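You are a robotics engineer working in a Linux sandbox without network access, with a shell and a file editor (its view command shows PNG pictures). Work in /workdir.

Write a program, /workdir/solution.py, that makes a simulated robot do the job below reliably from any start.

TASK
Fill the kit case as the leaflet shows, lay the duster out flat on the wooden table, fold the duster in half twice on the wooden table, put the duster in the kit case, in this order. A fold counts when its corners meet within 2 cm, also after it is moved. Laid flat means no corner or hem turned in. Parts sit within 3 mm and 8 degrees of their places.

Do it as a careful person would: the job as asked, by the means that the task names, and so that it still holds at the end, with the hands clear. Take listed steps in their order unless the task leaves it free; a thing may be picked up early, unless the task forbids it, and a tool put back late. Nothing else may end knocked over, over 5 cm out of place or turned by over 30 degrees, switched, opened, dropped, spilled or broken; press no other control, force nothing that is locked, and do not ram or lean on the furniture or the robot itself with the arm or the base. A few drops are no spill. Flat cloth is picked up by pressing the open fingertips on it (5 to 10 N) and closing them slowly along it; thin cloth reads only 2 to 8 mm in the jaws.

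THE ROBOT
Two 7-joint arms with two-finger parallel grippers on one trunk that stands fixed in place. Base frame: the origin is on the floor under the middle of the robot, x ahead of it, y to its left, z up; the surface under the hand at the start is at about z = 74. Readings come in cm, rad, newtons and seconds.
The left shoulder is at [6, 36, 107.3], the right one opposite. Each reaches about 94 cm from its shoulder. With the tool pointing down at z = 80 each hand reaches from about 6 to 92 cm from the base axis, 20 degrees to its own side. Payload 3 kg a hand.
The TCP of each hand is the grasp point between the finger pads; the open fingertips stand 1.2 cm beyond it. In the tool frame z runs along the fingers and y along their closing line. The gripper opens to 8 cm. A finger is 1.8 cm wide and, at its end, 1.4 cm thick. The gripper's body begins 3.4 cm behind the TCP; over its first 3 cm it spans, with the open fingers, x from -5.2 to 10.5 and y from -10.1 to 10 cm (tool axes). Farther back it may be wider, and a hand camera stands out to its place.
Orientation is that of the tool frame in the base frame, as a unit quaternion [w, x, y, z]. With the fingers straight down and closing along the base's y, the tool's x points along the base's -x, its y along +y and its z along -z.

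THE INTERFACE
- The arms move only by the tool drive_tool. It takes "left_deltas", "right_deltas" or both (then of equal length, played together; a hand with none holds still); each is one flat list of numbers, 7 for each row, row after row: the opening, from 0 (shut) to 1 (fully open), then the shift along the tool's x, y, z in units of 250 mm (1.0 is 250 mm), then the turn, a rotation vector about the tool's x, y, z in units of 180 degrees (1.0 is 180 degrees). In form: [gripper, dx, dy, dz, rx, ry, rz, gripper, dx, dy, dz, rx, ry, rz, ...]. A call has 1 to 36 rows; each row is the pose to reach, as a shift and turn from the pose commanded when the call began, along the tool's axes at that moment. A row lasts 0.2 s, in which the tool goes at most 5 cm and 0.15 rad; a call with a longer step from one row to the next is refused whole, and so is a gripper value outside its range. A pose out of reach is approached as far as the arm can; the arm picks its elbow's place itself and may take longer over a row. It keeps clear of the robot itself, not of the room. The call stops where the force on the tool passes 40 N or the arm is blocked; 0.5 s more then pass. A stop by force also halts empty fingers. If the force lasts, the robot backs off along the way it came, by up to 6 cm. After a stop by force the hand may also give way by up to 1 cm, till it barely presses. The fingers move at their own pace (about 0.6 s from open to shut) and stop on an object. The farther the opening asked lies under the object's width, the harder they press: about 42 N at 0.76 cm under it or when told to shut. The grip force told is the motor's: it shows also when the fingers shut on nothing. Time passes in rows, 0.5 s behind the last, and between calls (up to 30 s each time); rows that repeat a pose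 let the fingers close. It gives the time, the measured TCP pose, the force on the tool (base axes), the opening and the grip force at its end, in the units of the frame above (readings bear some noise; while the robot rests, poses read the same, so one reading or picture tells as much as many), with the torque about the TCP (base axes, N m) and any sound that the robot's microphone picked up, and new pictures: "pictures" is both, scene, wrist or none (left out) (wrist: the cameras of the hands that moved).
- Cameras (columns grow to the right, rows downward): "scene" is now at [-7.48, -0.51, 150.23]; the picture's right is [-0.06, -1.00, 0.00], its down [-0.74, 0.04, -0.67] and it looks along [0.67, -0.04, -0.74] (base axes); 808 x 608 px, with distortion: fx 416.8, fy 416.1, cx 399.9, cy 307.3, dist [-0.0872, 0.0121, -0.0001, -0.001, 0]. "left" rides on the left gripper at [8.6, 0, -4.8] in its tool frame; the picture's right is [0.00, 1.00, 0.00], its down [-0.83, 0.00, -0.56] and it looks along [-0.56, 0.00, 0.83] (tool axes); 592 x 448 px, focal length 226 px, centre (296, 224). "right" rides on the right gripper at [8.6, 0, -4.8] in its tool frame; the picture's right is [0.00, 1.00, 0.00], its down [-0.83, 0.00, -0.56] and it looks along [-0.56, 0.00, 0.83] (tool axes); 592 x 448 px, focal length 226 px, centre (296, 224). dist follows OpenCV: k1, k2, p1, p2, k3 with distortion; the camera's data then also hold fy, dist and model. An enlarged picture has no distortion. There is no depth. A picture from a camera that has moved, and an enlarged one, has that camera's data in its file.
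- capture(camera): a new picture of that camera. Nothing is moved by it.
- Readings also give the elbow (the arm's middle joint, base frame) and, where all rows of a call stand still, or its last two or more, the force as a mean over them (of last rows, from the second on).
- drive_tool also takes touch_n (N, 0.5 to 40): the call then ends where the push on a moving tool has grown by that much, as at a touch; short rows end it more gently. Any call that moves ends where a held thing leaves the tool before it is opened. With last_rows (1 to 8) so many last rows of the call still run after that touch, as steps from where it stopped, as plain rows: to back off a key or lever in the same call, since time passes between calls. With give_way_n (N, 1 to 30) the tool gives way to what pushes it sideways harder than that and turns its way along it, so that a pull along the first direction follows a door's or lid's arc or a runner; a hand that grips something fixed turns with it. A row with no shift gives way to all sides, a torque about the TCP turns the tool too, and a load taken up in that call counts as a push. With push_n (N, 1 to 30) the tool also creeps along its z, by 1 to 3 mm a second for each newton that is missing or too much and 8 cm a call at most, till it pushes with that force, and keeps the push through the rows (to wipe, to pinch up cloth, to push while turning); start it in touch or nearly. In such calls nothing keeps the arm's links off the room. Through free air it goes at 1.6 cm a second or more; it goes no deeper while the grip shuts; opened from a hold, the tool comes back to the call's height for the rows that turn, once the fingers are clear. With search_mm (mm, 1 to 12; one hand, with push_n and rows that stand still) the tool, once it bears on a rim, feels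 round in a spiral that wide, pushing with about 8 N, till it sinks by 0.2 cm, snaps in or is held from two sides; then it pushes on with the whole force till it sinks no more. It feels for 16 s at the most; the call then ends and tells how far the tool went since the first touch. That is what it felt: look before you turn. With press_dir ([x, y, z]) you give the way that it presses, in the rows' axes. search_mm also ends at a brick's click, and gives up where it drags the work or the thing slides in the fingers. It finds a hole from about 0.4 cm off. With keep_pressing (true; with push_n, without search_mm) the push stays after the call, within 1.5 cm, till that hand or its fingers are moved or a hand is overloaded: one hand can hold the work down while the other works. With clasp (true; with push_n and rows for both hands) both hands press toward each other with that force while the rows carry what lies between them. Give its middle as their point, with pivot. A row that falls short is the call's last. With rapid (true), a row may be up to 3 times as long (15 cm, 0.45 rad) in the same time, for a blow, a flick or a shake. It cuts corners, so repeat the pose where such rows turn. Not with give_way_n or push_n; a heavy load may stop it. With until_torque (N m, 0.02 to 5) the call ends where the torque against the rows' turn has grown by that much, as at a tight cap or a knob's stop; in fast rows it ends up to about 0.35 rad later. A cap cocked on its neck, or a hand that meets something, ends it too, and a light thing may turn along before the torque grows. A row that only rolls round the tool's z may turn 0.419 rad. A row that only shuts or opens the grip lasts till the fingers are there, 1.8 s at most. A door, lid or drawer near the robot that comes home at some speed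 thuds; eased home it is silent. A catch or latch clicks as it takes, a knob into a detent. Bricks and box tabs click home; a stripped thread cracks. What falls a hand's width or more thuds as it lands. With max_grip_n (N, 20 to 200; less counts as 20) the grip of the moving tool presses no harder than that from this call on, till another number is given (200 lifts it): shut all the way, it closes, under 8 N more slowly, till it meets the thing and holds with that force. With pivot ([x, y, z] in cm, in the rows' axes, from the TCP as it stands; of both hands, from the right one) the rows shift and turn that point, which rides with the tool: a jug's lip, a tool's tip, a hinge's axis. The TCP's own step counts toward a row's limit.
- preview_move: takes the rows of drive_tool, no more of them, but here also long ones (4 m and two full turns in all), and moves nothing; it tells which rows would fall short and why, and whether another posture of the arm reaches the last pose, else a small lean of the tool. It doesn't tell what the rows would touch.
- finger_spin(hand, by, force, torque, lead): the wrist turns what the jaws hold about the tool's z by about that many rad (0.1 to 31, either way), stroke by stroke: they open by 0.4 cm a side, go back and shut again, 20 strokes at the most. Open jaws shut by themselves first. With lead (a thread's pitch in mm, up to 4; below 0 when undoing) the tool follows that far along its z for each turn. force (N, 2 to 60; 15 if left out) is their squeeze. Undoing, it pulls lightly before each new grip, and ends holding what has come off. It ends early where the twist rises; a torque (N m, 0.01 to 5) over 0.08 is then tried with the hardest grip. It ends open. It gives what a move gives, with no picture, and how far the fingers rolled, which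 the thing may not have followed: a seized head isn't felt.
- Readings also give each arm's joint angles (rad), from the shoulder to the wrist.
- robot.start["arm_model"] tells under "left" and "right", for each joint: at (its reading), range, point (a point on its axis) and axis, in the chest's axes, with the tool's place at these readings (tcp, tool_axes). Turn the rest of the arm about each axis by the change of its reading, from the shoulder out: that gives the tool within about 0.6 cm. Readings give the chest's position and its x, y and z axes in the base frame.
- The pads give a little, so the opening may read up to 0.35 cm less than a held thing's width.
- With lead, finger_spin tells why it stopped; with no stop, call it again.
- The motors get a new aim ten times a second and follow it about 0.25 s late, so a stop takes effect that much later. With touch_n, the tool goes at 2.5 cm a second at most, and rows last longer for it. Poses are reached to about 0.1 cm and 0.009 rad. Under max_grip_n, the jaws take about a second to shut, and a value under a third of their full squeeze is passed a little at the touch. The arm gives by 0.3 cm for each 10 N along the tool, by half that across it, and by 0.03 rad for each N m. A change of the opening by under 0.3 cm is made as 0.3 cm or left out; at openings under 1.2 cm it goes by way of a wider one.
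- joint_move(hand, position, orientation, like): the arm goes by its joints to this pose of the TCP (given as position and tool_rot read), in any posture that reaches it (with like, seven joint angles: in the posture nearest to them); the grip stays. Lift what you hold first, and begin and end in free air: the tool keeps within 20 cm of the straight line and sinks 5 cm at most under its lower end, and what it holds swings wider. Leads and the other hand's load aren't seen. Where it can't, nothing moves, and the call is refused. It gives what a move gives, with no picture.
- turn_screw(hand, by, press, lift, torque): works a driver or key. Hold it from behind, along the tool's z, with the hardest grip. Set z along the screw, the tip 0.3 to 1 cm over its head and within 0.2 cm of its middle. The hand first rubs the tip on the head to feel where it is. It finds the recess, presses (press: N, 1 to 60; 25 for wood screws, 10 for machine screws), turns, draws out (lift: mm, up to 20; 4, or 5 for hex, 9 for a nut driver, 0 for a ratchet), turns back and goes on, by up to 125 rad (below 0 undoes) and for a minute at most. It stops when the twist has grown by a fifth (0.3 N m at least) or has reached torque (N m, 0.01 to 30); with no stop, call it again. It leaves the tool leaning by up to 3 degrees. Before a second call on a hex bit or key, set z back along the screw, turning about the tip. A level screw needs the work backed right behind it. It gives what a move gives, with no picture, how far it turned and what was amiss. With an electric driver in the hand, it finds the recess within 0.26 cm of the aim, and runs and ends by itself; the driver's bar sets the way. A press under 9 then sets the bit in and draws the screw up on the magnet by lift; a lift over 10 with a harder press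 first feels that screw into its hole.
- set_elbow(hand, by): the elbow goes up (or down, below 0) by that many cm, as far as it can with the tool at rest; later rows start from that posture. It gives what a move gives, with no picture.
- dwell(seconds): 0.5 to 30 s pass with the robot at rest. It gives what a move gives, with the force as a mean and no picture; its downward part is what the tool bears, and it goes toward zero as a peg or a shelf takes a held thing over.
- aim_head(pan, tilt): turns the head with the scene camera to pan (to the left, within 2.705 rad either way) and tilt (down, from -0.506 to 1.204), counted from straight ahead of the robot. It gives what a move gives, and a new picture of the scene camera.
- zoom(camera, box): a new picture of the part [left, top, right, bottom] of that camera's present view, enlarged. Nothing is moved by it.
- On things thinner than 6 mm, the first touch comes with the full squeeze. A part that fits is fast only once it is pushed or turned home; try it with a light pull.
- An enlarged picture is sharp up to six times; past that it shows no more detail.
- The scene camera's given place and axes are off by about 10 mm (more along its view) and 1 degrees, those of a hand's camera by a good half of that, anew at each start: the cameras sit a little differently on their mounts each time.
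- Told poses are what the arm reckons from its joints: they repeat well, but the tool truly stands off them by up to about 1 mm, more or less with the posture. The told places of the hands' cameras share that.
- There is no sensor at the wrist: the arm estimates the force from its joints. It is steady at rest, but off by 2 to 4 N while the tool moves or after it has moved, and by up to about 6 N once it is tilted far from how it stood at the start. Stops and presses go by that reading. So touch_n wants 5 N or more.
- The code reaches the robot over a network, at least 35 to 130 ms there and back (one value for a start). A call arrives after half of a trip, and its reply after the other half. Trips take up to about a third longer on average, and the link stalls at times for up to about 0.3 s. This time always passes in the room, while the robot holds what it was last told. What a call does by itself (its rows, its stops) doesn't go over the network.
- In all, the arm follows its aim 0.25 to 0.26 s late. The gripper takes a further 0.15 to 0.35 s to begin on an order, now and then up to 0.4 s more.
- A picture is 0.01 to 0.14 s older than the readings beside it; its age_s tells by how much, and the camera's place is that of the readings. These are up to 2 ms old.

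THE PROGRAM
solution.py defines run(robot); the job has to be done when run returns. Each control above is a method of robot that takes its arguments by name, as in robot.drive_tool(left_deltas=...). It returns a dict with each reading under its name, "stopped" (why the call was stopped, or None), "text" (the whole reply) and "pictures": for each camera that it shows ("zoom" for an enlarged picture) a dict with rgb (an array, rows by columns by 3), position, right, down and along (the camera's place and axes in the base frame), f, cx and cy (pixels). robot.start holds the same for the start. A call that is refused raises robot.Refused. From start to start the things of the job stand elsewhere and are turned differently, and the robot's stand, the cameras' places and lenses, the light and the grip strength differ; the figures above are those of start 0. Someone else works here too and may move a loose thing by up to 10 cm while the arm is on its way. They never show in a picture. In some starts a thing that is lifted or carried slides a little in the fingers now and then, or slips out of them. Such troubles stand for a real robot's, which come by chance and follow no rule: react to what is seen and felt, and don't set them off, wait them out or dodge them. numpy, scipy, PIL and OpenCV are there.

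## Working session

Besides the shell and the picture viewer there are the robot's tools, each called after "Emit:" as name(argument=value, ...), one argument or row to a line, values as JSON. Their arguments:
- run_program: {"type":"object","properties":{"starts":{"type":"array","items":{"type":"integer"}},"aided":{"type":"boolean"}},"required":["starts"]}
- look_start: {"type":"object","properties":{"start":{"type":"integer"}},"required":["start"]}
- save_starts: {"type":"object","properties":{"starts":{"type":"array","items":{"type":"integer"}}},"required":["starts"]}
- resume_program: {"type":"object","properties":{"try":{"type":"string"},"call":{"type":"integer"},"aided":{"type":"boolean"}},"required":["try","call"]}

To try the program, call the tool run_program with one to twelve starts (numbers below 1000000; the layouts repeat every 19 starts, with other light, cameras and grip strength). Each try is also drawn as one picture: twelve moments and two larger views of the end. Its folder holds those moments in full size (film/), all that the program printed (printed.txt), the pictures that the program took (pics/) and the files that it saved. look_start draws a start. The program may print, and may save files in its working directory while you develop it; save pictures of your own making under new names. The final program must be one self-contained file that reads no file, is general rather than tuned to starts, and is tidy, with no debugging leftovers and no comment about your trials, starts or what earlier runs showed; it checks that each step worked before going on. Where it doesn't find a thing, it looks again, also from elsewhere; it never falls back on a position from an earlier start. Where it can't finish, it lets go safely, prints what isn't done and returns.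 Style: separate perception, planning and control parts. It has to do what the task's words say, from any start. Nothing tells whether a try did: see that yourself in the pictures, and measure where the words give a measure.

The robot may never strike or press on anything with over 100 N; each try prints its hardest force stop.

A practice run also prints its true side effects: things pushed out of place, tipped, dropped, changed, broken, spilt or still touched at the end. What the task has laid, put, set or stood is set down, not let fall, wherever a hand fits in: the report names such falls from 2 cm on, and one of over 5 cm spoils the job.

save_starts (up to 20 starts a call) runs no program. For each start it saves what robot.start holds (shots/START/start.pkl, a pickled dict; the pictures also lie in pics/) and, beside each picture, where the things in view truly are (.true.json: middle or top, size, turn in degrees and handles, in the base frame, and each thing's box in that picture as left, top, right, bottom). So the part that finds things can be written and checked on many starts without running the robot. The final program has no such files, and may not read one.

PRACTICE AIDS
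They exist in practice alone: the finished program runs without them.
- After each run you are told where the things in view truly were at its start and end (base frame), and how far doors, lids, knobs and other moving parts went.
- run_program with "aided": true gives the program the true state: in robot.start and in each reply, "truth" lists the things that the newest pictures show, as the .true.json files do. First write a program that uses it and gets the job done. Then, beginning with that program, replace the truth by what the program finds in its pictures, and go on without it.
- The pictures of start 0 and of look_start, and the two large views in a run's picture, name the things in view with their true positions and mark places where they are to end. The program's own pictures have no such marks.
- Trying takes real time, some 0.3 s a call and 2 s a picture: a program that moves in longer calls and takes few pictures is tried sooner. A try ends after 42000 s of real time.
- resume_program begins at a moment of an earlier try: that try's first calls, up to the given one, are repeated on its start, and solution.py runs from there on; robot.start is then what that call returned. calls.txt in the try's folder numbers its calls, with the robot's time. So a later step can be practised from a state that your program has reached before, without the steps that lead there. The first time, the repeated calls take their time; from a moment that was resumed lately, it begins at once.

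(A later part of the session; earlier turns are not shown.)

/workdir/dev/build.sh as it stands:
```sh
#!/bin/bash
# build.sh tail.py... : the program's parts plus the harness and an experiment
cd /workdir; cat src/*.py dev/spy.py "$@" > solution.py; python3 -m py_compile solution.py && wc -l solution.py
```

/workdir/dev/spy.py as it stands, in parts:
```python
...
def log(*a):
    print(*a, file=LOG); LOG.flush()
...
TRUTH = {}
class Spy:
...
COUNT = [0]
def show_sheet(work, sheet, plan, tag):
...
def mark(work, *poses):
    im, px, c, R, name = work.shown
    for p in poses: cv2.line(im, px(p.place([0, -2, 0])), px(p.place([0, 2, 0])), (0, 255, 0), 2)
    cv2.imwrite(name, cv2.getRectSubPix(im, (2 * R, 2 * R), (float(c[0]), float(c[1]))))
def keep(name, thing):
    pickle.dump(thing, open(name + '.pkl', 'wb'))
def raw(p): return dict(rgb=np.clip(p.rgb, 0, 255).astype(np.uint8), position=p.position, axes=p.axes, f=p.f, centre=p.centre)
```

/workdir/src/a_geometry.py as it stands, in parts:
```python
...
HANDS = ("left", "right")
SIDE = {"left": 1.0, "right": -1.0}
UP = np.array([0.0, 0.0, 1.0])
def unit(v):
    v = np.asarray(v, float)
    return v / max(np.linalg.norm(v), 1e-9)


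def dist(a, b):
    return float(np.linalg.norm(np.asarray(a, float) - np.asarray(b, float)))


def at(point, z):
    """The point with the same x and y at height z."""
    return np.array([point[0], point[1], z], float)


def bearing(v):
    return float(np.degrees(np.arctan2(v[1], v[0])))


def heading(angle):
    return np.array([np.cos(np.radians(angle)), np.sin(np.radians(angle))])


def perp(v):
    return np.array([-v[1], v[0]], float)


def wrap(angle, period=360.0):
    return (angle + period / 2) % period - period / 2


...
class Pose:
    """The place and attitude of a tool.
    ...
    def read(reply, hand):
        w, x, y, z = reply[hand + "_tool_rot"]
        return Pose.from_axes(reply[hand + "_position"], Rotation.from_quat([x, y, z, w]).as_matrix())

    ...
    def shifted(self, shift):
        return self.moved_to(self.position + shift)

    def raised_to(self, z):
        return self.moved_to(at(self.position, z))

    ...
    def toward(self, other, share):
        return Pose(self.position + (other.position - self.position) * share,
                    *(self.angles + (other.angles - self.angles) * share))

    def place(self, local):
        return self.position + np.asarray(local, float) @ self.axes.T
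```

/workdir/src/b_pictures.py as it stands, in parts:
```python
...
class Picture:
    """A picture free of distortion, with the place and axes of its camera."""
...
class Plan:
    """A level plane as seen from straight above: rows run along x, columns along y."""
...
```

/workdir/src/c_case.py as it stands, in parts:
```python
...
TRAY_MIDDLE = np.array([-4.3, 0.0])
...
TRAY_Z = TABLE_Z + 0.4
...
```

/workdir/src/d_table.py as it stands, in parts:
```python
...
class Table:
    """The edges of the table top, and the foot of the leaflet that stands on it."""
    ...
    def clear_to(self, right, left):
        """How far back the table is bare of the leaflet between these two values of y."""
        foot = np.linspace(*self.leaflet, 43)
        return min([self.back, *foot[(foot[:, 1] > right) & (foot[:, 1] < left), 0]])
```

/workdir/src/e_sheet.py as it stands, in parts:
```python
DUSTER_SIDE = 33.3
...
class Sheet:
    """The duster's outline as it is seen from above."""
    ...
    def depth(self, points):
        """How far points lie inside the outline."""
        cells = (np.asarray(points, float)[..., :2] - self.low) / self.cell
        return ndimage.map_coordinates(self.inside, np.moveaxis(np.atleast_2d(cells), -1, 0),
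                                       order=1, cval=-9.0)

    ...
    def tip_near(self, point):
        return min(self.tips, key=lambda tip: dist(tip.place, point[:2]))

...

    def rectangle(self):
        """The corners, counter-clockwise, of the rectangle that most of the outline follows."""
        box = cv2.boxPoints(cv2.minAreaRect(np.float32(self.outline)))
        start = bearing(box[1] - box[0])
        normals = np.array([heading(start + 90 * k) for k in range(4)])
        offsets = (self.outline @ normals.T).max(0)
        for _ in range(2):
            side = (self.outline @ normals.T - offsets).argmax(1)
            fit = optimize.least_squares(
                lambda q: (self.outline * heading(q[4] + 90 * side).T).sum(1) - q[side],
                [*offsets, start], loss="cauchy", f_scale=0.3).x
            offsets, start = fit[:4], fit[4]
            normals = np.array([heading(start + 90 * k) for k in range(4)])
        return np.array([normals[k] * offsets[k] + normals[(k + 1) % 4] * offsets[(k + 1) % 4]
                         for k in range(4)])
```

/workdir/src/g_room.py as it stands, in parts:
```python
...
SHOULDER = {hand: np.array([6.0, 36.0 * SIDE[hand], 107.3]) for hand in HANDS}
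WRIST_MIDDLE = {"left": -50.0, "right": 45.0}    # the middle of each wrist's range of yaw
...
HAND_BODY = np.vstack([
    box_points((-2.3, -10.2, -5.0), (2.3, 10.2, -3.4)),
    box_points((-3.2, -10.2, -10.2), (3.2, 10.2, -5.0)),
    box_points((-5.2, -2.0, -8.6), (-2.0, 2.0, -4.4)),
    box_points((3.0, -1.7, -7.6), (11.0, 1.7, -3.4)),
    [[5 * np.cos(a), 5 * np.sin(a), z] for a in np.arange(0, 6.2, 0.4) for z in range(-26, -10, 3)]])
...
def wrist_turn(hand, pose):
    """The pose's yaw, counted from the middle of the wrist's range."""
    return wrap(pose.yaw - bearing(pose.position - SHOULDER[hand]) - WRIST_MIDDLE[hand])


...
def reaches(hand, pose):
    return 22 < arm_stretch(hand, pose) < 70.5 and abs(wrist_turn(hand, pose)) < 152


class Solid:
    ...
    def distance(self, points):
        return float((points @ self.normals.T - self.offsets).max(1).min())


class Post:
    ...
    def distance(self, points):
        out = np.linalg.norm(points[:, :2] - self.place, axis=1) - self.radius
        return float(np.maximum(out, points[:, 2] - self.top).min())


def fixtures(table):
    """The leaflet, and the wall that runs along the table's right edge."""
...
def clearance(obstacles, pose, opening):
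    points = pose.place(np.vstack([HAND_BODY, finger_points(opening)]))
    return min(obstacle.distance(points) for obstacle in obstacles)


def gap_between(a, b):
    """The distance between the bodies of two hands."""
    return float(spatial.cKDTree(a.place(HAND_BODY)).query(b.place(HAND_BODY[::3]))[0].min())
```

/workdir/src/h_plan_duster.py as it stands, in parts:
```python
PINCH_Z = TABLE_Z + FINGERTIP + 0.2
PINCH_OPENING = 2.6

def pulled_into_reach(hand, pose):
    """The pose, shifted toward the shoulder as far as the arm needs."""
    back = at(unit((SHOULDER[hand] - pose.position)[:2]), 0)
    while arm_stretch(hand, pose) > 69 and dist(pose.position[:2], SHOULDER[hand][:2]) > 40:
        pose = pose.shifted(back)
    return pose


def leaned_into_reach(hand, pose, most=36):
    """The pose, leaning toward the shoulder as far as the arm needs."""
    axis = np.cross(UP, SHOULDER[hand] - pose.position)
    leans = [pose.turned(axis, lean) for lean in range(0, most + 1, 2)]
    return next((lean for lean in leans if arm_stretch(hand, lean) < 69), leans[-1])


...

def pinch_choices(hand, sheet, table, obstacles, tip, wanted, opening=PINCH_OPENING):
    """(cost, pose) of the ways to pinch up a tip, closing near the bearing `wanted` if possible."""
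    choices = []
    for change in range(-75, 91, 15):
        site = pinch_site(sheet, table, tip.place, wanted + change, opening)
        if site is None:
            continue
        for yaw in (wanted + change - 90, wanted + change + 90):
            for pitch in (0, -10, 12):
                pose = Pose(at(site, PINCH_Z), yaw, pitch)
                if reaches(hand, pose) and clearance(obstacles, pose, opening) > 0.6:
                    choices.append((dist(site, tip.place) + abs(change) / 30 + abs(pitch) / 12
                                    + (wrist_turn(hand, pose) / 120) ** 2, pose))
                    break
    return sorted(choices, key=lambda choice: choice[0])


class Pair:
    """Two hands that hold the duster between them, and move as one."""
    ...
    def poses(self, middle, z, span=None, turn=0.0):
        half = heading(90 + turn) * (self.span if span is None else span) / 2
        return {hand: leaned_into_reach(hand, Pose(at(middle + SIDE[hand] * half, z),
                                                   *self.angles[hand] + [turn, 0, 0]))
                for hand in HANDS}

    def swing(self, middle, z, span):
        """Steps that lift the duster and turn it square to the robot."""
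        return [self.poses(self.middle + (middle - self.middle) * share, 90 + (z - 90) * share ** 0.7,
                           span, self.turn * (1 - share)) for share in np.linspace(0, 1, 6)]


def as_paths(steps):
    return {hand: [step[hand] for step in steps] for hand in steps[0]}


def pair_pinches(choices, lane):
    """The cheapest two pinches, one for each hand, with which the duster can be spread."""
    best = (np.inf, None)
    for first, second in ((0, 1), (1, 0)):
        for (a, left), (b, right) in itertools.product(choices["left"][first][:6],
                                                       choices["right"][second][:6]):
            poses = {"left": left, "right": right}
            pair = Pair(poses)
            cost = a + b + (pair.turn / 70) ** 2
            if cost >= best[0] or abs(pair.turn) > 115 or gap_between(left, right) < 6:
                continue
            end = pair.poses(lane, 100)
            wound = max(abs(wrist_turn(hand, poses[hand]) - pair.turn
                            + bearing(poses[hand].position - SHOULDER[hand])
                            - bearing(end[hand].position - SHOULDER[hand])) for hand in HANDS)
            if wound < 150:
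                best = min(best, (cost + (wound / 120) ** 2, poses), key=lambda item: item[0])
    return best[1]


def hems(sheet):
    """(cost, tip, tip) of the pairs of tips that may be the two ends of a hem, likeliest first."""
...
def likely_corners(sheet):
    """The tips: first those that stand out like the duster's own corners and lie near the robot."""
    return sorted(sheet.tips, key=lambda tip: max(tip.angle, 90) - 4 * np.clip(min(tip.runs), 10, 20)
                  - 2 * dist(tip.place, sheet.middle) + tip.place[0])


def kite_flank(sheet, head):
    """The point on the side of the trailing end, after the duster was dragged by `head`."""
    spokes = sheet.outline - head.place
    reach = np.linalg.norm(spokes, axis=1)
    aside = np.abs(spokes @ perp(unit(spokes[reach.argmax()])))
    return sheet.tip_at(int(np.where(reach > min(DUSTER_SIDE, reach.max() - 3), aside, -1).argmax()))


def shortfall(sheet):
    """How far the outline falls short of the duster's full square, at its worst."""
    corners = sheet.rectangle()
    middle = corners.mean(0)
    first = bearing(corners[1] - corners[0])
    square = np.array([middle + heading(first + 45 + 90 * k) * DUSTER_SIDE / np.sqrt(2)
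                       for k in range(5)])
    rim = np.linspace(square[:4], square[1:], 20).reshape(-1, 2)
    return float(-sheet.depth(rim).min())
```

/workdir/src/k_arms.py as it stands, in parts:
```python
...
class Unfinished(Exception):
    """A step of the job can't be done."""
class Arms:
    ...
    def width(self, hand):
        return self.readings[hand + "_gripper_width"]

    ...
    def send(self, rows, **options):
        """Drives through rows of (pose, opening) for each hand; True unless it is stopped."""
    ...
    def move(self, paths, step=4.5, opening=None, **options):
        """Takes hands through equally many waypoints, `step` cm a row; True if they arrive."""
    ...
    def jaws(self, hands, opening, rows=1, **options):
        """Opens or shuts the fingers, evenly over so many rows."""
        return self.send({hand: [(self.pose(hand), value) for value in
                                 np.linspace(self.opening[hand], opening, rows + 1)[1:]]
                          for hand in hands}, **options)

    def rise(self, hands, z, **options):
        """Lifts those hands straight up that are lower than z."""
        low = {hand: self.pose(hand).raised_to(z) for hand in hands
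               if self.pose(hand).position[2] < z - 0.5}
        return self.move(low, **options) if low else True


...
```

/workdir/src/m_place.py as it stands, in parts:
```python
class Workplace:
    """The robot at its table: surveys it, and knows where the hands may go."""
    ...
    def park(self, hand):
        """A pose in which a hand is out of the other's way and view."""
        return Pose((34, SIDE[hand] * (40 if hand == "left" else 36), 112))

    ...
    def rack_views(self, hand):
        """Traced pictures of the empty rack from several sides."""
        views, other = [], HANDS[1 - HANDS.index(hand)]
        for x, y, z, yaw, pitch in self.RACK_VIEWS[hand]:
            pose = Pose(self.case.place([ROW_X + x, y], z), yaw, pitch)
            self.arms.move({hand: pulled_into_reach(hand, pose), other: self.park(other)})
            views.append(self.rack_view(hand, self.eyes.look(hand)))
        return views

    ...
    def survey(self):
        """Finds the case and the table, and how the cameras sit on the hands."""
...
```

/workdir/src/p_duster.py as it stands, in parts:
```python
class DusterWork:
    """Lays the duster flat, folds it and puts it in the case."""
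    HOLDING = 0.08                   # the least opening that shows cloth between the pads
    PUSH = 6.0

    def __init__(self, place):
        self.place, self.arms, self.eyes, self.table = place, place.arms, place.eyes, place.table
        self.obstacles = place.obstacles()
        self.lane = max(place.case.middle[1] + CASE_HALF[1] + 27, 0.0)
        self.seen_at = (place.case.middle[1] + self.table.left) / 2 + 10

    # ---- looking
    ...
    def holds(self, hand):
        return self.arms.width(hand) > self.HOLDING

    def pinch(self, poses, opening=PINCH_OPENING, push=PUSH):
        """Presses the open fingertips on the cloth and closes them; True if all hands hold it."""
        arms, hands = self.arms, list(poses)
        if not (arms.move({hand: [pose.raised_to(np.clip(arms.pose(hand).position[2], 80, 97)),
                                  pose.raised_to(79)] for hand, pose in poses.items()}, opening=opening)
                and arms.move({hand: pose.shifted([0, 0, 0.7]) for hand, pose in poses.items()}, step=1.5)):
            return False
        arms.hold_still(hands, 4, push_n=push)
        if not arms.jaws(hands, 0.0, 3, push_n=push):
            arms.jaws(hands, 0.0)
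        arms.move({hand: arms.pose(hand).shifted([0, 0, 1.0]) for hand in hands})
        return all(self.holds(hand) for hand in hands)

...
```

View /workdir/v/a.png

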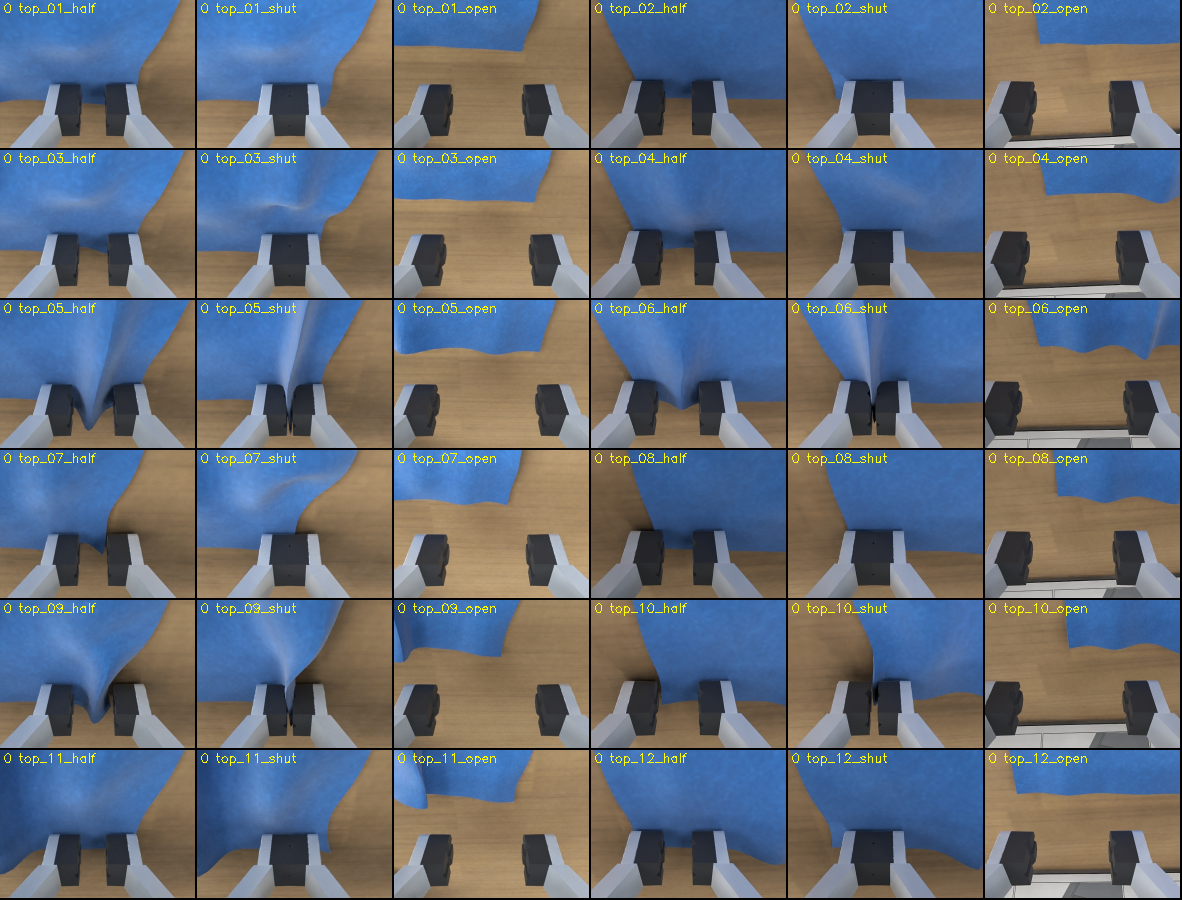

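```bash
cd /workdir
python3 - <<'E'
s=open('src/g_room.py').read()
a=s.index("def gap_between")
s=s[:a]+'''def arm_line(hand, pose):
    """Points along the forearm and the wrist, with the elbow up."""
    shoulder, top = SHOULDER[hand], pose.place([0, 0, -20.7])
    inward = (shoulder - top) @ pose.axes
    wrist = top + pose.axes[:, :2] @ unit(inward[:2]) * 8.8
    way, length = unit(wrist - shoulder), min(dist(wrist, shoulder), 71.9)
    along = (32.7 ** 2 - 39.3 ** 2 + length ** 2) / (2 * length)
    elbow = shoulder + way * along + unit(UP - way * way[2]) * np.sqrt(max(32.7 ** 2 - along ** 2, 0))
    return np.vstack([np.linspace(elbow, wrist, 12), np.linspace(wrist, top, 3),
                      pose.place([[0, 0, z] for z in (-25, -15)])])


def arms_gap(left, right):
    """The room left between the two arms, with their tools at these poses."""
    lines = arm_line("left", left), arm_line("right", right)
    hands = spatial.cKDTree(left.place(HAND_BODY)).query(right.place(HAND_BODY[::3]))[0].min()
    return float(min(hands, spatial.distance.cdist(*lines).min() - 12))
'''
open('src/g_room.py','w').write(s)

s=open('src/m_place.py').read()
s=s.replace('''        return Pose((34, SIDE[hand] * (40 if hand == "left" else 36), 112))''','''        if hand == "left":
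            return Pose((34, 42, 112))
        return Pose((28, self.case.middle[1] - 13, 114))''')
s=s.replace('''        views, other = [], HANDS[1 - HANDS.index(hand)]
        for x''','''        views, other = [], HANDS[1 - HANDS.index(hand)]
        self.arms.move({other: self.park(other)})
        for x''').replace("{hand: pulled_into_reach(hand, pose), other: self.park(other)}","{hand: pulled_into_reach(hand, pose)}")
open('src/m_place.py','w').write(s)

s=open('src/e_sheet.py').read()
a=s.index("    def rectangle(self)")
s=s[:a]+'''    def quadrilateral(self):
        """The corners of the four straight lines that most of the outline follows.

        They run counter-clockwise from the far right one.
        """
        box = cv2.boxPoints(cv2.minAreaRect(np.float32(self.outline)))
        angles = wrap(bearing(box[1] - box[0]), 90) + np.array([0.0, 90, 180, 270])
        offsets = (self.outline @ heading(angles)).max(0)
        for _ in range(3):
            side = (self.outline @ heading(angles) - offsets).argmax(1)
            fit = optimize.least_squares(
                lambda q: np.r_[(self.outline * heading(q[4:][side]).T).sum(1) - q[side],
                                (q[4:] - angles) / 20],
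                [*offsets, *angles], loss="soft_l1", f_scale=0.2).x
            offsets, angles = fit[:4], fit[4:]
        return np.array([np.linalg.solve(heading(angles[[k - 1, k]]).T, offsets[[k - 1, k]])
                         for k in range(4)])
'''
open('src/e_sheet.py','w').write(s)

s=open('src/h_plan_duster.py').read()
s=s.replace("PINCH_OPENING = 2.6","PINCH_OPENING = 4.3")
s=s.replace('''def pinch_choices(''','''class Pinch:
    """Where open fingertips press on the cloth, and which of them stays put as they close.

    `still` is 1 or -1 for the finger on that side of the tool's y, and 0 if both move.
    """

    def __init__(self, pose, still=0, opening=PINCH_OPENING):
        self.pose, self.still, self.opening = pose, still, opening
        self.shut = pose.shifted(pose.axes[:, 1] * still * opening / 2)


def pinch_choices(''')
s=s.replace('''"""(cost, pose) of the ways''','''"""(cost, pinch) of the ways''')
s=s.replace('''                if reaches(hand, pose) and clearance(obstacles, pose, opening) > 0.6:
                    choices.append((dist(site, tip.place) + abs(change) / 30 + abs(pitch) / 12
                                    + (wrist_turn(hand, pose) / 120) ** 2, pose))''','''                pinch = Pinch(pose, np.sign(pose.axes[:2, 1] @ tip.inward), opening)
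                if reaches(hand, pose) and min(clearance(obstacles, pose, opening),
                                               clearance(obstacles, pinch.shut, 0)) > 0.6:
                    choices.append((dist(site, tip.place) + abs(change) / 15 + abs(pitch) / 12
                                    + (wrist_turn(hand, pose) / 120) ** 2, pinch))''')
s=s.replace('''            poses = {"left": left, "right": right}
            pair = Pair(poses)
            cost = a + b + (pair.turn / 70) ** 2
            if cost >= best[0] or abs(pair.turn) > 115 or gap_between(left, right) < 6:
                continue''','''            poses = {"left": left.shut, "right": right.shut}
            pair = Pair(poses)
            cost = a + b + (pair.turn / 70) ** 2
            if cost >= best[0] or abs(pair.turn) > 115 or min(
                    arms_gap(left.shut.raised_to(z), right.shut.raised_to(z))
                    for z in (PINCH_Z, 95)) < 2.0:
                continue''')
s=s.replace("(cost + (wound / 120) ** 2, poses), key=lambda item: item[0])",'''(cost + (wound / 120) ** 2, {"left": left, "right": right}),
                           key=lambda item: item[0])''')
s=s.replace("[:6]","[:8]")
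a=s.index("def shortfall")
s=s[:a]+'''def shortfall(sheet):
    """How far the outline falls short of the duster's full spread, at its worst."""
    corners = sheet.quadrilateral()
    rim = np.linspace(corners, np.roll(corners, 1, 0), 20).reshape(-1, 2)
    sides = np.linalg.norm(corners - np.roll(corners, 1, 0), axis=1)
    return float(max(-sheet.depth(rim).min(), DUSTER_SIDE - sides.min()))
'''
open('src/h_plan_duster.py','w').write(s)

s=open('src/p_duster.py').read()
a=s.index("    def pinch(self, poses")
s=s[:a]+'''    def pinch(self, pinches, push=PUSH):
        """Presses the open fingertips on the cloth and closes them; True if all hands hold it."""
        arms, hands = self.arms, list(pinches)
        opening = max(pinch.opening for pinch in pinches.values())
        hover = {hand: [pinch.pose.raised_to(np.clip(arms.pose(hand).position[2], 80, 97)),
                        pinch.pose.raised_to(79)] for hand, pinch in pinches.items()}
        if not (arms.move(hover, opening=opening)
                and arms.move({hand: pinch.pose.shifted(UP * 0.6) for hand, pinch in pinches.items()},
                              step=1.5)):
            return False
        shares = [0.0] * 3 + list(np.linspace(0, 1, self.ROWS + 1)[1:]) + [1.0]
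        if not arms.send({hand: [(pinch.pose.toward(pinch.shut, share).raised_to(arms.pose(hand).position[2])
                                  .shifted(pinch.pose.axes[:, 0] * 0.03 * k), opening * (1 - share))
                                 for k, share in enumerate(shares)]
                          for hand, pinch in pinches.items()}, push_n=push, **self.GRIP):
            arms.jaws(hands, 0.0)
        arms.move({hand: arms.pose(hand).shifted(UP) for hand in hands})
        return all(self.holds(hand) for hand in hands)

    ROWS, GRIP = 5, {}

    def pinch_tips(self, sheet, tips, pinches):
        """Pinches each hand's tip, trying other ways for a hand that comes up empty."""
        arms = self.arms
        if self.pinch(pinches) or any(arms.opening[hand] > 0 for hand in tips):
            return all(self.holds(hand) for hand in tips)
        for change, opening in ((0, 5.5), (50, 5.5)):
            again = {}
            for hand, tip in tips.items():
                yaw = pinches[hand].pose.yaw
                choices = pinch_choices(hand, sheet, self.table, self.obstacles, tip,
                                        yaw + 90 + change, opening)
                choices = [(cost + abs(wrap(pinch.pose.yaw - yaw)) / 40, pinch) for cost, pinch in choices
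                           if self.has_room(hand, pinch.shut)]
                if choices and not self.holds(hand):
                    again[hand] = min(choices, key=lambda choice: choice[0])[1]
            if again:
                arms.rise(again, 81, opening=opening)
                self.pinch(again, 8.0)
                pinches.update(again)
        return all(self.holds(hand) for hand in tips)

    def has_room(self, hand, pose):
        return arms_gap(*(pose if other == hand else self.arms.pose(other) for other in HANDS)) > 2

    def release(self, hands, opening=3.5):
        self.arms.jaws(hands, opening)
        self.arms.rise(hands, 82, step=2.5)

    def smooth_out(self, pinches, shift):
        """Opens the fingers while they press on the cloth, which draws the pinches flat again."""
        arms, rows = self.arms, {}
        for hand, pinch in pinches.items():
            pose = arms.pose(hand)
            way = shift - pose.axes[:, 1] * pinch.still * (pinch.opening / 2 + self.EXTRA)
            rows[hand] = [(pose.shifted(way * share), (pinch.opening + 0.3) * share)
                          for share in (0, 0, 0.2, 0.4, 0.6, 0.8, 1.0)]
        arms.send(rows, push_n=4.0)
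        arms.rise(pinches, 82, step=2.5)

    EXTRA = 1.2

    def wanted_closing(self, a, b):
        return bearing(b.place - a.place)

    # ---- laying flat

    def drag_out(self, sheet):
        """Hangs the duster from one corner and draws it along the table; returns that corner."""
        arms, table = self.arms, self.table
        for hand, tip in itertools.product(HANDS, likely_corners(sheet)[:3]):
            choices = pinch_choices(hand, sheet, table, self.obstacles, tip, bearing(tip.inward))
            if choices:
                break
        else:
            raise Unfinished("the duster lies out of reach")
        if hand == "right":
            arms.move({"left": self.place.park("left")})
        if not self.pinch_tips(sheet, {hand: tip}, {hand: choices[0][1]}):
            return None
        x, yaw = table.front + 16, WRIST_MIDDLE[hand]
        if hand == "right":
            steps = [Pose((x, self.lane - 5, 100), yaw), Pose((x, self.lane + 10, PINCH_Z + 2), yaw)]
        else:
            y = min(self.lane - 16, table.left - 52)
            steps = [Pose((x, y + dy, z), yaw) for dy, z in ((0, 123), (3, 118), (24, 94), (45, PINCH_Z + 1))]
        steps = [leaned_into_reach(hand, step) for step in steps]
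        arms.move({hand: [arms.pose(hand).raised_to(90), steps[0]]}, step=3.5)
        arms.move({hand: steps[1:]}, step=2.5)
        head = arms.pose(hand).position[:2] if hand == "left" and self.holds(hand) else None
        self.release([hand])
        self.seen_at = steps[-1].position[1] - 18
        return head

    def spread(self, sheet, a, b, hem):
        """Holds the duster up taut by two tips and draws it down on the table.

        Returns False if the hands can't take these tips.
        """
        arms, table, tips = self.arms, self.table, (a, b)
        choices = {hand: [pinch_choices(hand, sheet, table, self.obstacles, tip,
                                        self.wanted_closing(tip, other) if hem else bearing(tip.inward))
                          for tip, other in (tips, tips[::-1])] for hand in HANDS}
        pinches = pair_pinches(choices, np.array([table.front + 18, self.lane]))
        if pinches is None:
            return False
        taken = {hand: min(tips, key=lambda tip: dist(tip.place, pinches[hand].pose.position[:2]))
                 for hand in HANDS}
        if not self.pinch_tips(sheet, taken, pinches):
            self.release(HANDS)
            return True
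        pair = Pair({hand: arms.pose(hand) for hand in HANDS})
        away = hem and (sheet.middle - pair.middle) @ heading(pair.turn) < 0
        inset = np.clip(abs((pair.middle - a.place) @ perp(unit(b.place - a.place))), 0.6, 4.0)
        touch_z = PINCH_Z + DUSTER_SIDE - inset
        clear = table.clear_to(self.lane - 19, self.lane + 19)
        if away:
            first, last = table.front - 4, min(table.front + DUSTER_SIDE + 1, clear - 2) - inset
        else:
            first, last = min(clear - 0.5, table.front + 41), table.front + (1.7 if hem else 3) + inset
        hang, way = np.array([table.front + (8 if away else 24), self.lane]), np.sign(last - first)
        arms.move(as_paths(pair.swing(hang, touch_z + 2.5, pair.span)), step=3.5)
        arms.move(pair.poses(hang, touch_z + 2.5, min(pair.span + 12, 44)), step=0.5, touch_n=6)
        span = dist(arms.pose("left").position, arms.pose("right").position) - 0.5
        steps = [pair.poses((x, self.lane), z, span) for x, z in (
            (first, touch_z + 2.5), (first, touch_z + 2), (first + way * 0.5, touch_z),
            *np.linspace((first + way * 3.5, touch_z - 2), (last, PINCH_Z + 1.2), 4))]
        steps.append(pair.poses((last - way * 0.3, self.lane), PINCH_Z + 0.3, span - 0.8))
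        arms.move(as_paths(steps), step=2.0)
        if hem:
            self.smooth_out(pinches, np.array([way * 0.6, 0, 0]))
        else:
            self.release(HANDS)
        self.seen_at, self.trailing = self.lane, -way
        return True

    trailing = 0

    def hem_pairs(self, sheet, most):
        """Tips that may end a hem; those that trailed when the duster was last laid lie best."""
        rated = [(cost - self.trailing * ((a.place + b.place) / 2 - sheet.middle)[0] / 5, a, b)
                 for cost, a, b in hems(sheet) if cost < most]
        return [(a, b, True) for _, a, b in sorted(rated, key=lambda item: item[0])]

    def lay_flat(self):
        head = None
        for _ in range(12):
            sheet = self.look()
            if self.is_flat(sheet):
                return sheet
            pairs = self.hem_pairs(sheet, 10)
            if head is not None and sheet.tips:
                tip = sheet.tip_near(head)
                pairs = self.hem_pairs(sheet, 3) + [(tip, kite_flank(sheet, tip), False)]
            head = None
            if not any(self.spread(sheet, *pair) for pair in pairs):
                head, self.trailing = self.drag_out(sheet), 0
        raise Unfinished("the duster won't lie flat")

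    def is_flat(self, sheet):
        return shortfall(sheet) < 2.0
'''
s=s.replace("        return self.arms.width(hand) > self.HOLDING","        return self.arms.opening[hand] == 0 and self.arms.width(hand) > self.HOLDING")
s=s.replace("PUSH = 6.0","PUSH = 7.0")
open('src/p_duster.py','w').write(s)
E
cat > dev/work.py <<'E'
class Logged(DusterWork):
    tag = 'x'
    def plan(s, picture, *a):
        s.last_picture = picture; s.last_plan = super().plan(picture, *a); return s.last_plan
    def look(s):
        sheet = super().look(); show_sheet(s, sheet, s.last_plan, s.tag)
        keep(f'look{COUNT[0]:02d}', dict(picture=raw(s.last_picture), truth=TRUTH.get('duster'), table=vars(s.table), tag=s.tag))
        log('  hems', [(round(float(c), 1), a.place.round(1).tolist(), b.place.round(1).tolist()) for c, a, b in hems(sheet)[:3]])
        return sheet
    def pinch(s, pinches, *a, **k):
        mark(s, *[p.pose for p in pinches.values()]); ok = super().pinch(pinches, *a, **k)
        log('PINCH', s.tag, a, {h: s.arms.width(h) for h in pinches}); return ok
    def drag_out(s, sheet):
        s.tag = 'drag'; return super().drag_out(sheet)
    def spread(s, sheet, a, b, hem):
        s.tag = 'hem' if hem else 'aq'; return super().spread(sheet, a, b, hem)

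def mismatch():
    c = np.array(TRUTH['duster']['own_corners'])[:, :2]
    return np.array([[dist(a, b) for b in c] for a in c])[np.triu_indices(4, 1)].round(1)
def variant_rng(robot):
    return np.random.default_rng(int(robot.start['pictures']['scene']['rgb'][::37, ::41].astype(int).sum()))
E
cat > dev/f2.py <<'E'
class Work(Logged):
    good = 0
    def is_flat(s, sheet):
        s.good += sheet.area > 1000
        return s.good >= 2 or (COUNT[0] >= 7 and sheet.area > 900)
    def wanted_closing(s, a, b):
        u = b.place - a.place
        return bearing(u) + V['skew'] * np.sign(perp(u) @ a.inward)
    def wipe(s, hands, way):
        a = s.arms; a.jaws(hands, 3.0)
        a.move({h: a.pose(h).shifted(way * 4.5 + UP * .2) for h in hands}, step=1); a.rise(hands, 82)

def run(robot):
    robot = Spy(robot); place = Workplace(robot); place.survey(); arms = place.arms
    global V
    rng = variant_rng(robot)
    V = dict(skew=int(rng.choice([0, 30])), rows=int(rng.choice([4, 8])), grip=int(rng.choice([0, 25])), wipe=int(rng.integers(2)))
    log('VARIANT', V, 'table', place.table.front, place.table.leaflet.ravel())
    w = Work(place); w.ROWS = V['rows']; w.GRIP = dict(max_grip_n=V['grip']) if V['grip'] else {}
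    front, lane = place.table.front, w.lane
    sheet = w.lay_flat()
    Q = sheet.quadrilateral(); mids = {'right': (Q[0] + Q[3]) / 2, 'left': (Q[1] + Q[2]) / 2}; u = unit(mids['left'] - mids['right'])
    P = {h: Pinch(Pose(at(mids[h] - SIDE[h] * u * 1.3, PINCH_Z), bearing(u) - 90 - SIDE[h] * 90)) for h in HANDS}
    w.tag = 'fold1'
    if not w.pinch(P): return
    pair = Pair({h: arms.pose(h) for h in HANDS}); tz = PINCH_Z + 14.5
    steps = [pair.poses(pair.middle, tz - 3, turn=pair.turn), pair.poses(pair.middle, tz + 1.5, turn=pair.turn)] + [pair.poses((front + x, lane), z) for x, z in ((25, tz + 1.5), (24.5, tz), (21.5, tz - 2), (7, PINCH_Z + .3))]
    arms.move(as_paths(steps[:3]), step=2); robot.capture(camera='scene'); arms.move(as_paths(steps[3:]), step=1.5)
    w.wipe(HANDS, np.array([-1., 0, 0]))
    sheet = w.look(); log('FOLD1', V, mismatch())
    Q = sheet.quadrilateral(); u = unit(Q[1] + Q[2] - Q[0] - Q[3]); c = Q.mean(0)
    arms.move({'left': place.park('left')})
    w.tag = 'fold2'; p = Pose(at(c, PINCH_Z), bearing(u) - 90)
    if not w.pinch({'right': Pinch(p, 0, 5.0)}, 8): return
    tz = PINCH_Z + 14.2; x = front + 15
    arms.move({'right': [p.raised_to(tz + 2), Pose((x, lane - 8, tz + 2))]}, step=2); robot.capture(camera='scene')
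    end = Pose((x, lane + 10, PINCH_Z + .5))
    arms.move({'right': [Pose((x, lane - 7.5, tz)), Pose((x, lane - 4.5, tz - 2)), end]}, step=1.5)
    if V['wipe']: w.wipe(['right'], np.array([0, 1., 0]))
    else: w.release(['right'], 4)
    sheet = w.look(); log('FOLD2', V, mismatch())
    Q = sheet.quadrilateral(); e = (Q[1] + Q[2]) / 2
    arms.move({'left': place.park('left')}); w.tag = 'carry'
    p = Pose(at(e - [0, 1.8], PINCH_Z)) if V['wipe'] else end.raised_to(PINCH_Z)
    if not w.pinch({'right': Pinch(p, 0, 5.0)}, 7): return
    T = place.case.place(TRAY_MIDDLE, TRAY_Z); tz += .4
    arms.move({'right': [p.raised_to(tz + 2), p.raised_to(102), Pose((T[0] + 4, T[1], 102), 90), Pose((T[0] + 8.7, T[1], tz + 4), 90)]}, step=2.5); robot.capture(camera='scene')
    arms.move({'right': [Pose((T[0] + 8.7, T[1], tz + 1), 90), Pose((T[0] + 8.2, T[1], tz), 90), Pose((T[0] + 6, T[1], tz - 1.7), 90), Pose((T[0] - 6.5, T[1], PINCH_Z + .9), 90)]}, step=1.2)
    w.release(['right'], 2.5)
    arms.move({'right': Pose((T[0] - 2, T[1], 100), 0, 20)}, opening=8); pic = w.eyes.look('right')
    plan = w.plan(pic, 74.8); show_sheet(w, Sheet(plan, .3), plan, 'tray'); keep('tray', dict(picture=raw(pic), truth=TRUTH.get('duster'))); log('TRAY', V, mismatch())
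    arms.move({'right': Pose((front + 15, -14, 100)), 'left': Pose((front + 15, 14, 100))})
    for d in (1, 2, 3, 4):
        log('SPAN', 28 - 2 * d, robot.preview_move(left_deltas=[1, 0, -d / 25, 0, 0, 0, 0], right_deltas=[1, 0, d / 25, 0, 0, 0, 0])['text'][:150].replace('\n', ' '))
E
dev/build.sh dev/work.py dev/f2.py; cat > dev/t_replay.py <<'E'
import pickle, glob, time, sys
exec(''.join(open(f).read() for f in sorted(glob.glob('src/*.py'))))
np.set_printoptions(precision=1, suppress=True, linewidth=200)
def load(f):
    D = pickle.load(open(f, 'rb')); T = Table.__new__(Table); vars(T).update(D['table']); p = D['picture']
    pic = Picture(np.float32(p['rgb']), p['position'], p['axes'], p['f'], p['centre'])
    return D, T, pic, Sheet(Plan(pic, (T.front - 5, T.right), (T.back, T.left), 74.2, .125))
if __name__ == '__main__':
  for f in sorted(glob.glob('runs/008_start[035]/look0[3-6].pkl')):
    D, T, pic, s = load(f); H = hems(s); t0 = time.time(); out = None
    if H:
        _, a, b = H[0]
        ch = {h: [pinch_choices(h, s, T, fixtures(T), t, bearing(b.place - a.place)) for t in (a, b)] for h in HANDS}
        pp = pair_pinches(ch, np.array([T.front + 18, 5]))
        out = pp and [(p.shut.position[:2], p.pose.angles[:2]) for p in pp.values()] + [round(arms_gap(pp['left'].shut, pp['right'].shut), 1)]
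    print(f[9:], round(s.area), round(shortfall(s), 1), out, round(time.time() - t0, 1))
E
python3 dev/t_replay.py
```

```text
1277 solution.py
start0/look03.pkl 458 22.1 [(array([52.2, -2.3]), array([-45.,   0.])), (array([ 36.1, -14.2]), array([-0.,  0.])), 3.4] 0.2
start0/look04.pkl 1040 1.7 [(array([66.7, 13. ]), array([-6.7,  0. ])), (array([61.8, -8.7]), array([23.3,  0. ])), 2.1] 0.2
start0/look05.pkl 1044 1.8 [(array([66.9, 12.6]), array([-6.8,  0. ])), (array([61.7, -8.8]), array([23.2,  0. ])), 2.2] 0.2
start0/look06.pkl 1045 2.0 [(array([60.7, -9.4]), array([-142.1,    0. ])), (array([39.3, -9.9]), array([37.9,  0. ])), 2.1] 0.4
start3/look03.pkl 638 22.9 [(array([45.9, 21.5]), array([236.2,   0. ])), (array([61.1,  8.2]), array([101.2,   0. ])), 3.4] 0.2
start3/look04.pkl 861 7.5 [(array([43.9, 21.9]), array([-28.2,   0. ])), (array([44.6, -0.7]), array([16.8,  0. ])), 2.1] 0.2
start3/look05.pkl 901 7.8 [(array([44.6, 18.9]), array([-147.,    0.])), (array([43.6, -2.5]), array([18.,  0.])), 3.5] 0.3
start3/look06.pkl 916 7.6 [(array([69. , 17.3]), array([-6.,  0.])), (array([64.4, -4.4]), array([24.,  0.])), 2.0] 0.2
start5/look03.pkl 511 22.7 [(array([33.7, 15.6]), array([2.6, 0. ])), (array([50.8,  4.3]), array([47.6,  0. ])), 3.9] 0.2
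start5/look04.pkl 889 8.1 [(array([35.6, 12.2]), array([-147.3,    0. ])), (array([ 34.5, -11. ]), array([2.7, 0. ])), 2.8] 0.2
start5/look05.pkl 879 7.7 [(array([33.5, 11.3]), array([4.7, 0. ])), (array([ 37.7, -10.8]), array([-205.3,    0. ])), 2.3] 0.2
start5/look06.pkl 1054 2.4 [(array([59.1, 13.5]), array([-24.9,   0. ])), (array([63.7, -8.7]), array([5.1, 0. ])), 2.6] 0.1
```

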